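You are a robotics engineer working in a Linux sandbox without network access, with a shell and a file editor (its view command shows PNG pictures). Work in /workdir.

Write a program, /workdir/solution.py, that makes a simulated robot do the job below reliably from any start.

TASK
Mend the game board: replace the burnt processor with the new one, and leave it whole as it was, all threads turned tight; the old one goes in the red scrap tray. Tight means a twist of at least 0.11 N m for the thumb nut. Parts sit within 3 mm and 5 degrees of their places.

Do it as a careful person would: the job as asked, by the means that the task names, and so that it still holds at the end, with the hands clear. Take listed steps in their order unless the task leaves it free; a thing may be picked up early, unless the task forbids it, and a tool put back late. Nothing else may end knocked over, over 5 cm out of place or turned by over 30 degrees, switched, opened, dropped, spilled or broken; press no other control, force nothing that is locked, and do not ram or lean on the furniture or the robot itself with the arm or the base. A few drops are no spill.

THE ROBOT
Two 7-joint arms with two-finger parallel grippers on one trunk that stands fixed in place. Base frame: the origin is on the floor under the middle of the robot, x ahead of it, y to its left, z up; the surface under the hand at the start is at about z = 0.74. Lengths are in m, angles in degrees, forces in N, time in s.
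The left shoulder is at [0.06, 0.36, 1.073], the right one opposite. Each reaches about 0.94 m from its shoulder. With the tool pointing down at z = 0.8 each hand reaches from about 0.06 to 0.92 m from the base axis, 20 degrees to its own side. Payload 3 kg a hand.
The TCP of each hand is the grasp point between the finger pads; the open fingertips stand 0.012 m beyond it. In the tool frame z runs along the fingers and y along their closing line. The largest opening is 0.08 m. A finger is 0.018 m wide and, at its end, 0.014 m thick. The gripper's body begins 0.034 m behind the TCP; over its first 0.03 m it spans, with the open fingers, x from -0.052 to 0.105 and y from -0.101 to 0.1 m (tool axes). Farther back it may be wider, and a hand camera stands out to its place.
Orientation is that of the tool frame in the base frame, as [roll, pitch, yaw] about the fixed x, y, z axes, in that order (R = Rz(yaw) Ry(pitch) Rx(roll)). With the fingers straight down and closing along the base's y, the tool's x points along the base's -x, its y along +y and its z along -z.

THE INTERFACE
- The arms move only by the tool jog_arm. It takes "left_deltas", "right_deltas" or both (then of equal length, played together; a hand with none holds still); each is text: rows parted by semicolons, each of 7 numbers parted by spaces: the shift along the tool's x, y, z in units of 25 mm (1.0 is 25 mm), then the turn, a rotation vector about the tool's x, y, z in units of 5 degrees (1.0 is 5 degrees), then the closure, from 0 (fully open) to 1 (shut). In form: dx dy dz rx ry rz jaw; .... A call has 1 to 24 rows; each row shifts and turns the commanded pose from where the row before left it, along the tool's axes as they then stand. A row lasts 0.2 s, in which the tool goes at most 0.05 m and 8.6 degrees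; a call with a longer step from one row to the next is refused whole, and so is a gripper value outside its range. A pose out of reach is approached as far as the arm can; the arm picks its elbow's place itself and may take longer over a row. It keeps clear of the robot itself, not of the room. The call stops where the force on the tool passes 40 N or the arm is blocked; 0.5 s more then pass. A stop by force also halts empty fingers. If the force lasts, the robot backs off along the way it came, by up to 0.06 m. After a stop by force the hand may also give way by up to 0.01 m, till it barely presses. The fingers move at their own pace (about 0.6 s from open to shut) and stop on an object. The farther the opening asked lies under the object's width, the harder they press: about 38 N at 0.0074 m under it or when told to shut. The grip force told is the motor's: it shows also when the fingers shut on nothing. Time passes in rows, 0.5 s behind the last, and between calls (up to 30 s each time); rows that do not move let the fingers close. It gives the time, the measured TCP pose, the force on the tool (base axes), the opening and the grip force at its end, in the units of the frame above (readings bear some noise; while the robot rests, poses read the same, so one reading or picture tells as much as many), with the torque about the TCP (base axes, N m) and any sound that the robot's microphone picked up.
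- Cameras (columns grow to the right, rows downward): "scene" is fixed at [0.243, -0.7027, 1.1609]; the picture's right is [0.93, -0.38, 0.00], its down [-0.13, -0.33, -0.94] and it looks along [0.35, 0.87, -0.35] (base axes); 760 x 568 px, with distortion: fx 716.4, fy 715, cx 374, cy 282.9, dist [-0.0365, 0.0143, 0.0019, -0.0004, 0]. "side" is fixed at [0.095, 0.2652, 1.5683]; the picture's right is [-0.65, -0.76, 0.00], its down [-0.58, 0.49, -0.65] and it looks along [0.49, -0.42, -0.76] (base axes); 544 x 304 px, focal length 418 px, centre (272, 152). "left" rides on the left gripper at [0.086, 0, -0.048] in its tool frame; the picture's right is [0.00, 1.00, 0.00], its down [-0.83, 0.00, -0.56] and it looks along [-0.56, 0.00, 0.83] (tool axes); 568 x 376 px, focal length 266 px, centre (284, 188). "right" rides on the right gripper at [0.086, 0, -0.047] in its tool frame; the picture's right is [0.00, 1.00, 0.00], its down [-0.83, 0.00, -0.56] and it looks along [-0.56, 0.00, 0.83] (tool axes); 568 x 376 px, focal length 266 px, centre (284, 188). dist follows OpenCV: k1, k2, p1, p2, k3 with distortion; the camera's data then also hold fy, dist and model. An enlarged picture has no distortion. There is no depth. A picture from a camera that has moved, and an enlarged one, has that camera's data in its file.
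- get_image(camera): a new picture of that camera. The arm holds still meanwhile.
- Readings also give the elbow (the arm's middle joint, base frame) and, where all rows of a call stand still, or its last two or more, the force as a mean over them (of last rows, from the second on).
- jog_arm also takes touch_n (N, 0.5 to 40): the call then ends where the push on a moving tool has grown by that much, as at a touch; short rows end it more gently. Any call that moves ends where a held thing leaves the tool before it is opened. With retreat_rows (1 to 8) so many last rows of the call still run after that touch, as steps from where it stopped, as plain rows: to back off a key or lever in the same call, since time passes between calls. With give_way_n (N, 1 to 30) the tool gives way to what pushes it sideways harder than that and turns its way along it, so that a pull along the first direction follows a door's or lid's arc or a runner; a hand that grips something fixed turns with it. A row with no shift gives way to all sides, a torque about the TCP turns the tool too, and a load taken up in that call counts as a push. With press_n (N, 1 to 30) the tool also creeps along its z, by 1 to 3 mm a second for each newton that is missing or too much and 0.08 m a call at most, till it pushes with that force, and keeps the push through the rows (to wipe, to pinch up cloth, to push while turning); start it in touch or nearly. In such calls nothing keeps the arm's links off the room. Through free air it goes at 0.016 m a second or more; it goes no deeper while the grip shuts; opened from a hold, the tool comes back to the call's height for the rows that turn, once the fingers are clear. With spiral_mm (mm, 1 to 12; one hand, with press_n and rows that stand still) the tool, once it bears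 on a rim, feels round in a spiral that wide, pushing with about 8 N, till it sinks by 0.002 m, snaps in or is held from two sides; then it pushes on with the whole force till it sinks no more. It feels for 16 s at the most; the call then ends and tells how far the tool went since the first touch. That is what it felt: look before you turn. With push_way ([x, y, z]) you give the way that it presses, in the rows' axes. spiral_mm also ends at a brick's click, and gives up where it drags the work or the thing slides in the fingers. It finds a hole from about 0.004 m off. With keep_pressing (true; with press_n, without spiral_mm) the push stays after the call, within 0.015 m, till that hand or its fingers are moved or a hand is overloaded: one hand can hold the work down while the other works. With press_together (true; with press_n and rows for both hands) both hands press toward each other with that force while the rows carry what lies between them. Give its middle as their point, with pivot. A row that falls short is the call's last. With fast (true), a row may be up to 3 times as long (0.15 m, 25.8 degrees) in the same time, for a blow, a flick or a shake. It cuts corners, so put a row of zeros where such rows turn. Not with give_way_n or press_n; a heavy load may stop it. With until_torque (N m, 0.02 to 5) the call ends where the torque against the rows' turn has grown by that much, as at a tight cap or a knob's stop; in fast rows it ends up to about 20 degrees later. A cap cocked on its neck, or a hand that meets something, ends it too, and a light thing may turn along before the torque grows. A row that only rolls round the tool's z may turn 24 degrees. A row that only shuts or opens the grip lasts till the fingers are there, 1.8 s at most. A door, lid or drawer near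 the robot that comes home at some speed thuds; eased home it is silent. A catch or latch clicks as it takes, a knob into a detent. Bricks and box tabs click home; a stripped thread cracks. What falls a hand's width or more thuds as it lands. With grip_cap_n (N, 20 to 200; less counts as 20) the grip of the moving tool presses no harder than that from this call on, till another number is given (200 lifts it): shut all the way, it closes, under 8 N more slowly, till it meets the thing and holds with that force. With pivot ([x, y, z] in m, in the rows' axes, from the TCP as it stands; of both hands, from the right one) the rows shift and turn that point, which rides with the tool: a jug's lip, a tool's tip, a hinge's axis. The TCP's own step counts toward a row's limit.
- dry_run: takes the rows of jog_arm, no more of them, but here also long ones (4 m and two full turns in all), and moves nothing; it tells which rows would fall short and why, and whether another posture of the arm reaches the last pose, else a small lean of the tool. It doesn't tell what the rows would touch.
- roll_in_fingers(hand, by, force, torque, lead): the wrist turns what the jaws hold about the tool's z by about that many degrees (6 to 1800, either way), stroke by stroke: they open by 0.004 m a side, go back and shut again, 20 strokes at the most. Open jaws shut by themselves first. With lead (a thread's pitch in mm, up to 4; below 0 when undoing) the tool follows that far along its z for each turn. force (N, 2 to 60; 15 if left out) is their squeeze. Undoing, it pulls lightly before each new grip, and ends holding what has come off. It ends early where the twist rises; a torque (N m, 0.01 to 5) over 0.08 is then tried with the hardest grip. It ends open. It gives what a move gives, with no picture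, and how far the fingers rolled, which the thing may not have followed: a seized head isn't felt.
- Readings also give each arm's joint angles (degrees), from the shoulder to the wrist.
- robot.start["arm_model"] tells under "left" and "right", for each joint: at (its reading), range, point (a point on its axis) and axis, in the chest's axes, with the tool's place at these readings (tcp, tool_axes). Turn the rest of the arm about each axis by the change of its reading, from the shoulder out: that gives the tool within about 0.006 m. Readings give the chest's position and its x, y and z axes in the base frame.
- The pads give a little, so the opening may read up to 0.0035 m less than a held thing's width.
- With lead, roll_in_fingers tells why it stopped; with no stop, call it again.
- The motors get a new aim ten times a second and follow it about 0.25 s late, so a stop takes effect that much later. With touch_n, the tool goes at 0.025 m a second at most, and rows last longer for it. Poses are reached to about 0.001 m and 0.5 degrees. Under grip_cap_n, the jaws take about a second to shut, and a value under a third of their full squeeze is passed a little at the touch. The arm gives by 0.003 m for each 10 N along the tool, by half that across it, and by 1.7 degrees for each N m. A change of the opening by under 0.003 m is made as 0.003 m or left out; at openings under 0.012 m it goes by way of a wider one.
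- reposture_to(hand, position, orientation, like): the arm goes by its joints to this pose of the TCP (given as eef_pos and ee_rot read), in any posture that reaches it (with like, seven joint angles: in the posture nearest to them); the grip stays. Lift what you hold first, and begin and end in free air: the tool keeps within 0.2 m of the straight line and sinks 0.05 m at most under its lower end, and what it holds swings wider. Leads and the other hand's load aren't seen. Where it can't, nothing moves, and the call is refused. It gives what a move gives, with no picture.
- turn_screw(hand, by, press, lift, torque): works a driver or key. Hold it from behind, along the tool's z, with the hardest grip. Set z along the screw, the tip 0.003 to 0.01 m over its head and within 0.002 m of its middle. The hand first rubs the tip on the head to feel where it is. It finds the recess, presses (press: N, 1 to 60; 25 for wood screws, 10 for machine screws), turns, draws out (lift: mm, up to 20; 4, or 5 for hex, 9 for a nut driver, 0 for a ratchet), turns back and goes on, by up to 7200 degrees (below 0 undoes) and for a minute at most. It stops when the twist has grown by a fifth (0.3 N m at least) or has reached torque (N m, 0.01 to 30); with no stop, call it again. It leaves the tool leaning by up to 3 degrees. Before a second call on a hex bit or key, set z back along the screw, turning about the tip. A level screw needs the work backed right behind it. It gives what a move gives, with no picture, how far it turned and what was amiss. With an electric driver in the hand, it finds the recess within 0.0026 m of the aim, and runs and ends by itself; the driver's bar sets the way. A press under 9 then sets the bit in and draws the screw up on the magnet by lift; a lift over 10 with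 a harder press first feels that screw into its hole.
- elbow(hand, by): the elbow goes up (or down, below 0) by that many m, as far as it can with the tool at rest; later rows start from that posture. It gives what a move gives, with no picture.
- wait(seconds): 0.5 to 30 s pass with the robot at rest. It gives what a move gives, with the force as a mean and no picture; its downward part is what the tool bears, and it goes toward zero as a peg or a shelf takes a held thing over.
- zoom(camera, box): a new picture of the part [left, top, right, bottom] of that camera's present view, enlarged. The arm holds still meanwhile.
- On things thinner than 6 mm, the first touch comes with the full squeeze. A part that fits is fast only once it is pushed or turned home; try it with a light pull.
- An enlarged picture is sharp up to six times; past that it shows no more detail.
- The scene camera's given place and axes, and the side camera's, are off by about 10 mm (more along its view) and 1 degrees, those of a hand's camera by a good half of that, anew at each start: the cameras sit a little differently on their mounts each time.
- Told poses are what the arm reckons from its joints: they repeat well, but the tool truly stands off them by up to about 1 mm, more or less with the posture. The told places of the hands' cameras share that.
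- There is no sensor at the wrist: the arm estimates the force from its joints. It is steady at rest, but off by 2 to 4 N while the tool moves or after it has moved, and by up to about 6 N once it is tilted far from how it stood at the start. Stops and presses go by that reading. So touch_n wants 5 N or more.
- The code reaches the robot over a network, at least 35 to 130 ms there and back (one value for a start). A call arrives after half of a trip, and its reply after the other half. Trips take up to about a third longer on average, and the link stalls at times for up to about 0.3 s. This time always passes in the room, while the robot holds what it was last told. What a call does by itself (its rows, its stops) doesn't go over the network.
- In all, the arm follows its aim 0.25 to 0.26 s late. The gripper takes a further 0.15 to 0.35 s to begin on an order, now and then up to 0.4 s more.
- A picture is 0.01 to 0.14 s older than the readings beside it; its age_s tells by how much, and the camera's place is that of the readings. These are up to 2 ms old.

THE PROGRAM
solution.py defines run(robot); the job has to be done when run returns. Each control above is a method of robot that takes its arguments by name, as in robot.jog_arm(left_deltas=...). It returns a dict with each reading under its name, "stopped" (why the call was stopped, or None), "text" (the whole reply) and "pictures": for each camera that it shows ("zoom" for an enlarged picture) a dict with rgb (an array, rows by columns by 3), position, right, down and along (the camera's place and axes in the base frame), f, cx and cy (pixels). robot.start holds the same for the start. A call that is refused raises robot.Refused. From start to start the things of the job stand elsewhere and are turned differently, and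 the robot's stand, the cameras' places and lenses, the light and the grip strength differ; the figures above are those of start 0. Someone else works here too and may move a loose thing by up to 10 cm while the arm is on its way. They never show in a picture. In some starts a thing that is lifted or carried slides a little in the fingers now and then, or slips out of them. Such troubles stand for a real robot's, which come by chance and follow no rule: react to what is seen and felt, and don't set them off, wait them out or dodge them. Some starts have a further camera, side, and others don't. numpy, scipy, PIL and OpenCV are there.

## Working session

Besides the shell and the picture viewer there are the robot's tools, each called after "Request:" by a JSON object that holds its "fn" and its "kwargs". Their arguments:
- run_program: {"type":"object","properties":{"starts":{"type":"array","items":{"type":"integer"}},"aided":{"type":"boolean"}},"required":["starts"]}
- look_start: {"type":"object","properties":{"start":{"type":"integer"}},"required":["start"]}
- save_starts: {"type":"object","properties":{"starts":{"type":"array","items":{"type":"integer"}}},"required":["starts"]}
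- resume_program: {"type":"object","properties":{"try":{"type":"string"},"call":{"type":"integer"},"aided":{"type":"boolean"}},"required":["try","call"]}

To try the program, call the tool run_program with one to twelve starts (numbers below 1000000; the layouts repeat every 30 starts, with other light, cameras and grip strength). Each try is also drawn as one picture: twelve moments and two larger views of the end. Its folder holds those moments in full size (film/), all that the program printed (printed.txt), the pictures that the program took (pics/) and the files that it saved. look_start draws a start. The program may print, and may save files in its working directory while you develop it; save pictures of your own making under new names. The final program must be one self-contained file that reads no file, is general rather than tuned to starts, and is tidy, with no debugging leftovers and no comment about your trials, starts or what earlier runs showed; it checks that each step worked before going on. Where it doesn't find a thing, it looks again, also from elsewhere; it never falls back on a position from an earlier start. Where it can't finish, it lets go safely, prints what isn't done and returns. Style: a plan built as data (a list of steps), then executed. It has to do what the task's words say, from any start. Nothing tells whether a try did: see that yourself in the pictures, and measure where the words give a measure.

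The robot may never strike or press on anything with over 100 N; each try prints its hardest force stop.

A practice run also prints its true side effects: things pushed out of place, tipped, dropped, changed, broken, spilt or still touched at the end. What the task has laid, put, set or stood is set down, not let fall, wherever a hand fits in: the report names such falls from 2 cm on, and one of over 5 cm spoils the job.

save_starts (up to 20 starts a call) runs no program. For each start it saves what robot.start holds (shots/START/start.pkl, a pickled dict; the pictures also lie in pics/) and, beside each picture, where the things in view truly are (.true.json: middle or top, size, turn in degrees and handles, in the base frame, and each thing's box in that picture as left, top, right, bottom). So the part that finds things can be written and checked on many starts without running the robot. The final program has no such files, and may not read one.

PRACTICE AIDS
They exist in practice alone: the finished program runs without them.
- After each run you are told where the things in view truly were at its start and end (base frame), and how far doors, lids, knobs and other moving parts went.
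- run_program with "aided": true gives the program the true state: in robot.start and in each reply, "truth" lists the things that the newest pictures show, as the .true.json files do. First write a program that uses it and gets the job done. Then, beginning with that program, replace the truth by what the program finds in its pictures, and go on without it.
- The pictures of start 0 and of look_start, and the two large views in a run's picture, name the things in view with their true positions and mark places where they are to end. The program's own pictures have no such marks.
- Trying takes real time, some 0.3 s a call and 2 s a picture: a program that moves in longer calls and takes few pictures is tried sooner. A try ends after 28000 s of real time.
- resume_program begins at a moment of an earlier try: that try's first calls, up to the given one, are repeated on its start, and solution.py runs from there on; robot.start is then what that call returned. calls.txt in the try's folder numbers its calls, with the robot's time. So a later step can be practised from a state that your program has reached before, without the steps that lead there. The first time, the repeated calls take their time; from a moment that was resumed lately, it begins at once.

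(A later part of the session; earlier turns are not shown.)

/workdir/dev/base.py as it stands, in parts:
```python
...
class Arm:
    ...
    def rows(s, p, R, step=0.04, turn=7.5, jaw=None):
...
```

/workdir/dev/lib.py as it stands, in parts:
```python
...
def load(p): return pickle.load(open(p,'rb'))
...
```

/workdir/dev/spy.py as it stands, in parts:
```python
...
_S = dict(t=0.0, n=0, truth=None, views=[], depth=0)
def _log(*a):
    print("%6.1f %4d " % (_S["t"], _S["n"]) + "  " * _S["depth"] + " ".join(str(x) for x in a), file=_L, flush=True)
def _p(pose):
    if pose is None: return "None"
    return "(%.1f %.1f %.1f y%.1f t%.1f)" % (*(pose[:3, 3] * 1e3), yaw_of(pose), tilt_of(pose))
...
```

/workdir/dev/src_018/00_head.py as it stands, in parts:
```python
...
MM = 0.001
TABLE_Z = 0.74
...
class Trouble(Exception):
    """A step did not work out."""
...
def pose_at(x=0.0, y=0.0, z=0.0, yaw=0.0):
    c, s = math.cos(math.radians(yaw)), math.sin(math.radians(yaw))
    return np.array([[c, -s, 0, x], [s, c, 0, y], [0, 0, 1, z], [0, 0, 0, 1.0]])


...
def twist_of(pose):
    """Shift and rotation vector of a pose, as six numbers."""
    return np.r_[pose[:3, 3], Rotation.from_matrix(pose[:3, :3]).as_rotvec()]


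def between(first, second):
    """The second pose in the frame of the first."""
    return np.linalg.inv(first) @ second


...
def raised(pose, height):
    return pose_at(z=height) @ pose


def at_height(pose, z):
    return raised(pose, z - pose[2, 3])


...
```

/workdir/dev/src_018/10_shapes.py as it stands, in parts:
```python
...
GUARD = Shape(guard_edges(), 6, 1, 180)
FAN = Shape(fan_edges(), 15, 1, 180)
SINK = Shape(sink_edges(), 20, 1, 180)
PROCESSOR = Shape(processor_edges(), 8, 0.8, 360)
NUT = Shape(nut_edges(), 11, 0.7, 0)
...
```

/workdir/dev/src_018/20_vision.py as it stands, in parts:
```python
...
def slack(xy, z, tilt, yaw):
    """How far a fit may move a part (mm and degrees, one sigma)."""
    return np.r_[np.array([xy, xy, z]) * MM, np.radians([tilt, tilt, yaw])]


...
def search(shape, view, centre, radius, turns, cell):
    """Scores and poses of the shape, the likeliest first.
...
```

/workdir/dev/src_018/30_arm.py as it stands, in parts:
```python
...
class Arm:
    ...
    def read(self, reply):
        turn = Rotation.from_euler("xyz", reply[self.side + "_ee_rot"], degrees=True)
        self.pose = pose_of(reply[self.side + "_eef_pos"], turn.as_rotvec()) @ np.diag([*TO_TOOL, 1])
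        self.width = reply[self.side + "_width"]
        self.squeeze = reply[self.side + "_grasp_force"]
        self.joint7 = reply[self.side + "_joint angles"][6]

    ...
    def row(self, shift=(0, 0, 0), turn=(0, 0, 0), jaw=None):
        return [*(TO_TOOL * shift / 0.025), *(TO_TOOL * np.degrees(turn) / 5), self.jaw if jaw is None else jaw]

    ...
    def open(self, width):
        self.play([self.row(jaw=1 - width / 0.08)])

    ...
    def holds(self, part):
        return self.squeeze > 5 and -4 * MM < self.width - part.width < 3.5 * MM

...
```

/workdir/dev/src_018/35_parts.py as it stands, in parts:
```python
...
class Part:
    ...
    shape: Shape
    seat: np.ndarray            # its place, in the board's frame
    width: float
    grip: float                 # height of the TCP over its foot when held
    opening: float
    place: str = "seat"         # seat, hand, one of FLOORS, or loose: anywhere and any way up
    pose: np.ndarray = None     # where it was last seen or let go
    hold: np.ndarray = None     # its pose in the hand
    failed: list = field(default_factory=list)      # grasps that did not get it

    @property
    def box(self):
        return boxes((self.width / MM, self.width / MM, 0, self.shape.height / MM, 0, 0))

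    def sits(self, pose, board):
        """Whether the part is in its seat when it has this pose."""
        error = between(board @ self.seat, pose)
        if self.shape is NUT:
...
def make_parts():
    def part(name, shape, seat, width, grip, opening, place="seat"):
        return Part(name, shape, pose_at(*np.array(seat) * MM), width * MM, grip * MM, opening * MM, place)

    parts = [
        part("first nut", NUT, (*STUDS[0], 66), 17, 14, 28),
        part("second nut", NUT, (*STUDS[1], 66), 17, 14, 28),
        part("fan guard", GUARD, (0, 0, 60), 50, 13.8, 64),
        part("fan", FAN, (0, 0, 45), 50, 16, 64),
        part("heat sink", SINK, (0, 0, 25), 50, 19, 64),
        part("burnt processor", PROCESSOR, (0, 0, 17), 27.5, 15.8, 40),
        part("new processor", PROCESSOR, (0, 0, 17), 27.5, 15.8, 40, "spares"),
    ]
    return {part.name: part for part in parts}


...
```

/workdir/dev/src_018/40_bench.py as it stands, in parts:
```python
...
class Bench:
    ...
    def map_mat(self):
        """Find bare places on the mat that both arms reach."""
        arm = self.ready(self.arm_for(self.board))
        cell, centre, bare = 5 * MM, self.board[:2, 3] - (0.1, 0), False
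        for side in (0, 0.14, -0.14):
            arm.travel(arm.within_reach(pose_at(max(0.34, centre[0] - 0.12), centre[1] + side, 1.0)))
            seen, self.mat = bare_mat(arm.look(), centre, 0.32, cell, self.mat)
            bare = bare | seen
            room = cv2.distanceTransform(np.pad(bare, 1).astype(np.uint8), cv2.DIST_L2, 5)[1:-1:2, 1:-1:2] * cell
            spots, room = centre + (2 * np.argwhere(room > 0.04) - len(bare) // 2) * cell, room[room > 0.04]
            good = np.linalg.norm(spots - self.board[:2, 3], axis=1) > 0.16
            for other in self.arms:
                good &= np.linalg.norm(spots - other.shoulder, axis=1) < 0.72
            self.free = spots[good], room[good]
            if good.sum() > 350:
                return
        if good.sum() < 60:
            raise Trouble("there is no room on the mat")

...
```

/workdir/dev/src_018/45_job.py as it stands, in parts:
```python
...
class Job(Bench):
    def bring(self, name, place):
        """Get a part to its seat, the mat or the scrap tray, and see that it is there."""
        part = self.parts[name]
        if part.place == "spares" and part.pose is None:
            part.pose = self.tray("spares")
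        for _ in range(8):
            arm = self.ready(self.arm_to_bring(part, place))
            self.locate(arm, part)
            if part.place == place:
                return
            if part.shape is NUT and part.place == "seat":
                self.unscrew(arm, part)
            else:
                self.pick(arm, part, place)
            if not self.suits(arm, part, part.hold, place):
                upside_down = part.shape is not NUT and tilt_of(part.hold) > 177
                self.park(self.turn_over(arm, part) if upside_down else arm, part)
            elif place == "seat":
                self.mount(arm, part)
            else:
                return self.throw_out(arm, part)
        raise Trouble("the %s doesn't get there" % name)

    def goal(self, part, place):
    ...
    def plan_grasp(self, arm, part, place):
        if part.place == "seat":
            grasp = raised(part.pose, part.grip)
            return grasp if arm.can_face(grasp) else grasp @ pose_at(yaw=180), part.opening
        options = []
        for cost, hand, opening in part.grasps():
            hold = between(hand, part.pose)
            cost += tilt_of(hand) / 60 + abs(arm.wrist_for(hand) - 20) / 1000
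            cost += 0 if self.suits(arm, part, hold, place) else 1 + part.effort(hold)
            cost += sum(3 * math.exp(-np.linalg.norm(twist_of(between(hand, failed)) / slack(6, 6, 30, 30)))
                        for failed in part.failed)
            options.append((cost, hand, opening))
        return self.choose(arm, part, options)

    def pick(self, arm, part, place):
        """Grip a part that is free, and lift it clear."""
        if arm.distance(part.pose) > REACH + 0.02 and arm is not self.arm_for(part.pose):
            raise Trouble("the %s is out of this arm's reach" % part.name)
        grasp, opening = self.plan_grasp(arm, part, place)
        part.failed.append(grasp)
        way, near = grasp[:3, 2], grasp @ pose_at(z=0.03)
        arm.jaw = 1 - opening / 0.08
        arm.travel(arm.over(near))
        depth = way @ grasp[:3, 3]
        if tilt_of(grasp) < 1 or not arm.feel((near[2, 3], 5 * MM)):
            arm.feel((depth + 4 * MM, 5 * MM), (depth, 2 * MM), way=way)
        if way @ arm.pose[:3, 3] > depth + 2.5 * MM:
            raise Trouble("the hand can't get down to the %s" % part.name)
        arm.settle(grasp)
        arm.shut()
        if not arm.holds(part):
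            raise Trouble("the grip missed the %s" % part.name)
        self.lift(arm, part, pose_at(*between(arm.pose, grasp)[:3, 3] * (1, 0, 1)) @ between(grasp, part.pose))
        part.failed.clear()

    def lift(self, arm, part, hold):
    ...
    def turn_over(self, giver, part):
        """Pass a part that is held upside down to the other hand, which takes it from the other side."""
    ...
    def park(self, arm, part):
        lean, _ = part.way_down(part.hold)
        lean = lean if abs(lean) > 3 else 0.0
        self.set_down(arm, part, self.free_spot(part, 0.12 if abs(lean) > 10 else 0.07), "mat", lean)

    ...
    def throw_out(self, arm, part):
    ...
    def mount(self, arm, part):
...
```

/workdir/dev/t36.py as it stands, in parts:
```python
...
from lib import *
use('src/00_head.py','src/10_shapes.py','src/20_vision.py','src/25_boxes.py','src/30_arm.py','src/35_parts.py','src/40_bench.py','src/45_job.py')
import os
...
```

```bash
cd /workdir; python3 - <<'E'
import re,glob,numpy as np
for r in sorted(glob.glob('runs/01[58]_start*')):
    L=open(r+'/log.txt').read().split('\n')
    z={'l':[], 'r':[]}; side=None
    for l in L:
        m=re.search(r'\. jog_ ([lr])',l)
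        if m: side=m.group(1)
        m=re.search(r'   board \(([-\d.]+) ([-\d.]+) ([-\d.]+) y',l)
        if m and 'mount' not in l and side: z[side].append(float(m.group(3))-740)
    print(r, *['%s n%d %.2f+-%.2f'%(k,len(v),np.mean(v),np.std(v)) for k,v in z.items() if v])
E
grep -n "touch_n" runs/018_start25/log.txt | grep STOP | cut -c1-260 | head -30
```

```text
runs/015_start13 l n25 0.16+-0.09 r n4 0.00+-0.00
runs/015_start14 l n25 0.39+-0.13 r n3 0.07+-0.09
runs/015_start15 l n27 0.03+-0.11 r n1 0.00+-0.00
runs/015_start16 l n25 0.09+-0.12 r n3 0.03+-0.05
runs/015_start17 l n2 0.15+-0.15 r n26 0.21+-0.13
runs/015_start18 l n19 0.18+-0.14 r n5 0.00+-0.13
runs/015_start19 r n4 0.03+-0.04
runs/015_start20 l n1 0.00+-0.00 r n28 -0.05+-0.15
runs/015_start21 l n2 0.05+-0.05 r n26 -0.43+-0.41
runs/015_start22 l n2 0.05+-0.05 r n27 0.21+-0.13
runs/015_start23 l n28 0.06+-0.13 r n1 0.00+-0.00
runs/015_start24 l n2 0.15+-0.15 r n26 0.20+-0.11
runs/018_start10 l n14 0.21+-0.12 r n3 0.23+-0.21
runs/018_start18 l n24 -0.02+-0.12 r n5 0.12+-0.16
runs/018_start19 l n2 0.15+-0.15 r n26 0.03+-0.12
runs/018_start22 l n2 0.00+-0.00 r n26 0.17+-0.14
runs/018_start25 l n7 0.53+-0.24 r n28 0.25+-0.16
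runs/018_start27 l n25 0.08+-0.10 r n3 0.27+-0.19
170: 143.6   70           . jog_ r n8 {'touch_n': 6} -> [391.9, -251.6, 754.2] w16.1 g24 F[0.9, 0.6, 1.6] M-0.11 j7 -20 STOP stopped in row 8 (right hand): the force on the tool changed by as much as was asked; the commanded pose now lies on the row's line, as
313: 270.0  126           . jog_ r n8 {'touch_n': 6} -> [551.1, 28.9, 756.2] w15.3 g24 F[-0.4, 0.6, 1.2] M-0.17 j7 29 STOP stopped in row 8 (right hand): the force on the tool changed by as much as was asked; the commanded pose now lies on the row's line, as f
378: 301.4  151           . jog_ r n8 {'touch_n': 6} -> [620.9, -31.3, 754.6] w49.0 g24 F[0.4, -1.4, 1.8] M-0.04 j7 18 STOP stopped in row 8 (right hand): the force on the tool changed by as much as was asked; the commanded pose now lies on the row's line, as 
439: 329.8  172           . jog_ r n8 {'touch_n': 6} -> [471.5, 78.7, 756.3] w49.3 g24 F[0.6, 0.0, 0.2] M0.01 j7 9 STOP stopped in row 8 (right hand): the force on the tool changed by as much as was asked; the commanded pose now lies on the row's line, as far 
502: 362.1  195           . jog_ r n8 {'touch_n': 6} -> [361.3, 47.3, 759.6] w49.6 g25 F[1.1, -0.2, 1.2] M-0.15 j7 17 STOP stopped in row 8 (right hand): the force on the tool changed by as much as was asked; the commanded pose now lies on the row's line, as f
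759: 495.3  293           . jog_ l n16 {'touch_n': 9} -> [467.3, -110.4, 776.3] w13.0 g7 F[-9.5, 5.6, 5.1] M0.10 j7 -49 STOP stopped in row 2 (left hand): the held thing left the tool; the commanded pose is now the measured one
844: 558.2  333           . jog_ l n8 {'touch_n': 6} -> [602.7, 230.0, 760.1] w27.0 g25 F[-0.5, -1.7, 3.3] M0.01 j7 -115 STOP stopped in row 8 (left hand): the force on the tool changed by as much as was asked; the commanded pose now lies on the row's line, as
941: 606.5  372           . jog_ r n7 {'touch_n': 6} -> [474.2, -113.6, 772.4] w26.8 g26 F[0.7, 1.5, 1.3] M-0.15 j7 -16 STOP stopped in row 7 (right hand): the force on the tool changed by as much as was asked; the commanded pose now lies on the row's line, as
1043: 657.0  406           . jog_ r n8 {'touch_n': 6} -> [361.7, 48.5, 758.8] w49.6 g27 F[1.1, 1.5, 0.3] M0.05 j7 -63 STOP stopped in row 8 (right hand): the force on the tool changed by as much as was asked; the commanded pose now lies on the row's line, as f
1142: 719.9  450           . jog_ r n8 {'touch_n': 6} -> [361.1, 48.7, 759.5] w49.6 g26 F[2.5, -0.5, -0.3] M0.04 j7 -139 STOP stopped in row 8 (right hand): the force on the tool changed by as much as was asked; the commanded pose now lies on the row's line, a
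1208: 753.3  474           . jog_ r n18 {'touch_n': 6} -> [473.9, -113.5, 783.4] w49.6 g26 F[1.6, 0.3, 2.5] M-0.08 j7 -3 STOP stopped in row 18 (right hand): the force on the tool changed by as much as was asked; the commanded pose now lies on the row's line, 
1287: 785.3  498           . jog_ r n14 {'touch_n': 6} -> [474.5, -113.5, 801.0] w49.3 g25 F[2.9, -1.1, 1.2] M-0.04 j7 -3 STOP stopped in row 14 (right hand): the force on the tool changed by as much as was asked; the commanded pose now lies on the row's line,
1370: 818.6  526           . jog_ r n10 {'touch_n': 6} -> [473.4, -112.6, 812.7] w49.0 g24 F[1.6, 0.2, 3.6] M-0.22 j7 -5 STOP stopped in row 10 (right hand): the force on the tool changed by as much as was asked; the commanded pose now lies on the row's line, 
1463: 851.2  552           . jog_ r n8 {'touch_n': 6} -> [410.8, -262.1, 758.8] w15.0 g21 F[0.5, 0.9, -0.4] M0.05 j7 57 STOP stopped in row 6 (right hand): the force on the tool changed by as much as was asked; the commanded pose now lies on the row's line, as
1526: 873.9  571             . jog_ r n5 {'touch_n': 6} -> [446.1, -119.7, 825.9] w15.1 g26 F[1.5, 0.7, 0.7] M0.07 j7 55 STOP stopped in row 5 (right hand): the force on the tool changed by as much as was asked; the commanded pose now lies on the row's line, a
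1712:1002.2  637             . jog_ r n5 {'touch_n': 6} -> [500.7, -107.3, 825.7] w15.4 g22 F[2.8, 0.9, -2.0] M-0.21 j7 52 STOP stopped in row 5 (right hand): the force on the tool changed by as much as was asked; the commanded pose now lies on the row's line,
```

```bash
cd /workdir; python3 - <<'E'
import re
def sub(f,a,b):
    s=open(f).read(); assert s.count(a)==1,(f,a,s.count(a)); open(f,'w').write(s.replace(a,b))
sub('src/40_bench.py','''            good = np.linalg.norm(spots - self.board[:2, 3], axis=1) > 0.16
''','''            good = (np.linalg.norm(spots - self.board[:2, 3], axis=1) > 0.16) & (spots[:, 0] < self.board[0, 3] + 0.02)
''')
sub('src/40_bench.py','"""Find bare places on the mat that both arms reach."""','"""Find bare places on the mat, before and beside the board, that both arms reach."""')
sub('src/45_job.py','''        self.lift(arm, part, pose_at(*between(arm.pose, grasp)[:3, 3] * (1, 0, 1)) @ between(grasp, part.pose))
        part.failed.clear()
''','''        self.lift(arm, part, pose_at(*between(arm.pose, grasp)[:3, 3] * (1, 0, 1)) @ between(grasp, part.pose))
''')
sub('src/45_job.py','''                self.park(self.turn_over(arm, part) if upside_down else arm, part)
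            elif place == "seat":
                self.mount(arm, part)
            else:
                return self.throw_out(arm, part)
''','''                self.park(self.turn_over(arm, part) if upside_down else arm, part)
                continue
            part.tried.clear()
            if place == "scrap":
                return self.throw_out(arm, part)
            self.mount(arm, part)
''')
sub('src/45_job.py','''            grasp = raised(part.pose, part.grip)
''','''            grasp = at_height(part.pose, TABLE_Z + part.seat[2, 3] + part.grip + part.nudge)
''')
sub('src/45_job.py','''            cost += sum(3 * math.exp(-np.linalg.norm(twist_of(between(hand, failed)) / slack(6, 6, 30, 30)))
                        for failed in part.failed)
''','''            cost += sum(3 * math.exp(-np.linalg.norm(twist_of(between(hand, tried)) / slack(6, 6, 30, 30)))
                        for tried in part.tried)
''')
sub('src/45_job.py','part.failed.append(grasp)','part.tried.append(grasp)')
sub('src/45_job.py','''        if not arm.holds(part):
            raise Trouble("the grip missed the %s" % part.name)
        self.lift''','''        if not arm.holds(part):
            part.nudge = np.clip(part.nudge + math.copysign(0.7 * MM, arm.width - part.width), -1.5 * MM, 1.5 * MM)
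            raise Trouble("the grip missed the %s" % part.name)
        self.lift''')
sub('src/35_parts.py','''    failed: list = field(default_factory=list)      # grasps that did not get it
''','''    nudge: float = 0.0          # correction to the grip in the seat, learnt from misses
    tried: list = field(default_factory=list)       # grasps that did not lead on
''')
s=open('src/35_parts.py').read().replace('27.5, 15.8, 40','27.5, 15.4, 40').replace('50, 13.8, 64','50, 13.6, 64'); open('src/35_parts.py','w').write(s)
E
cat > dev/inject.py <<'E'


# ======================= development only: let go of the load now and then, to practise recovery
import random as _rnd
_R = _rnd.Random()
_play = Arm.play
_I = dict(left=3, seeded=False)
def _dropping(self, rows, **options):
    import sys
    if not _I["seeded"]:
        _I["seeded"] = True
        _R.seed(SALT + int(np.asarray(self.robot.start["pictures"]["scene"]["rgb"], np.int64).sum()))
    caller = sys._getframe(1).f_code.co_name
    if self.load and _I["left"] and caller in ("move", "feel") and len(rows) > 2 and _R.random() < CHANCE.get(self.load.shape, 0):
        _I["left"] -= 1
        cut = _R.randrange(1, len(rows))
        stopped = _play(self, rows[:cut], **options)
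        if stopped: return stopped
        _log("INJECT drop of", self.load.name, _p(self.pose))
        print("  (let go of the %s at t=%.0f)" % (self.load.name, _S["t"]))
        load, self.load = self.load, None
        _play(self, [self.row(jaw=1 - (load.width + 0.006) / 0.08)])
        self.load = load
        return _play(self, [self.row(jaw=1.0)])
    return _play(self, rows, **options)
Arm.play = _dropping
SALT = 1
CHANCE = {NUT: 0.05, GUARD: 0.07, FAN: 0.07, SINK: 0.07, PROCESSOR: 0.06}
E
./build.sh dev dev/inject.py
```

```text
1774 solution.py
```

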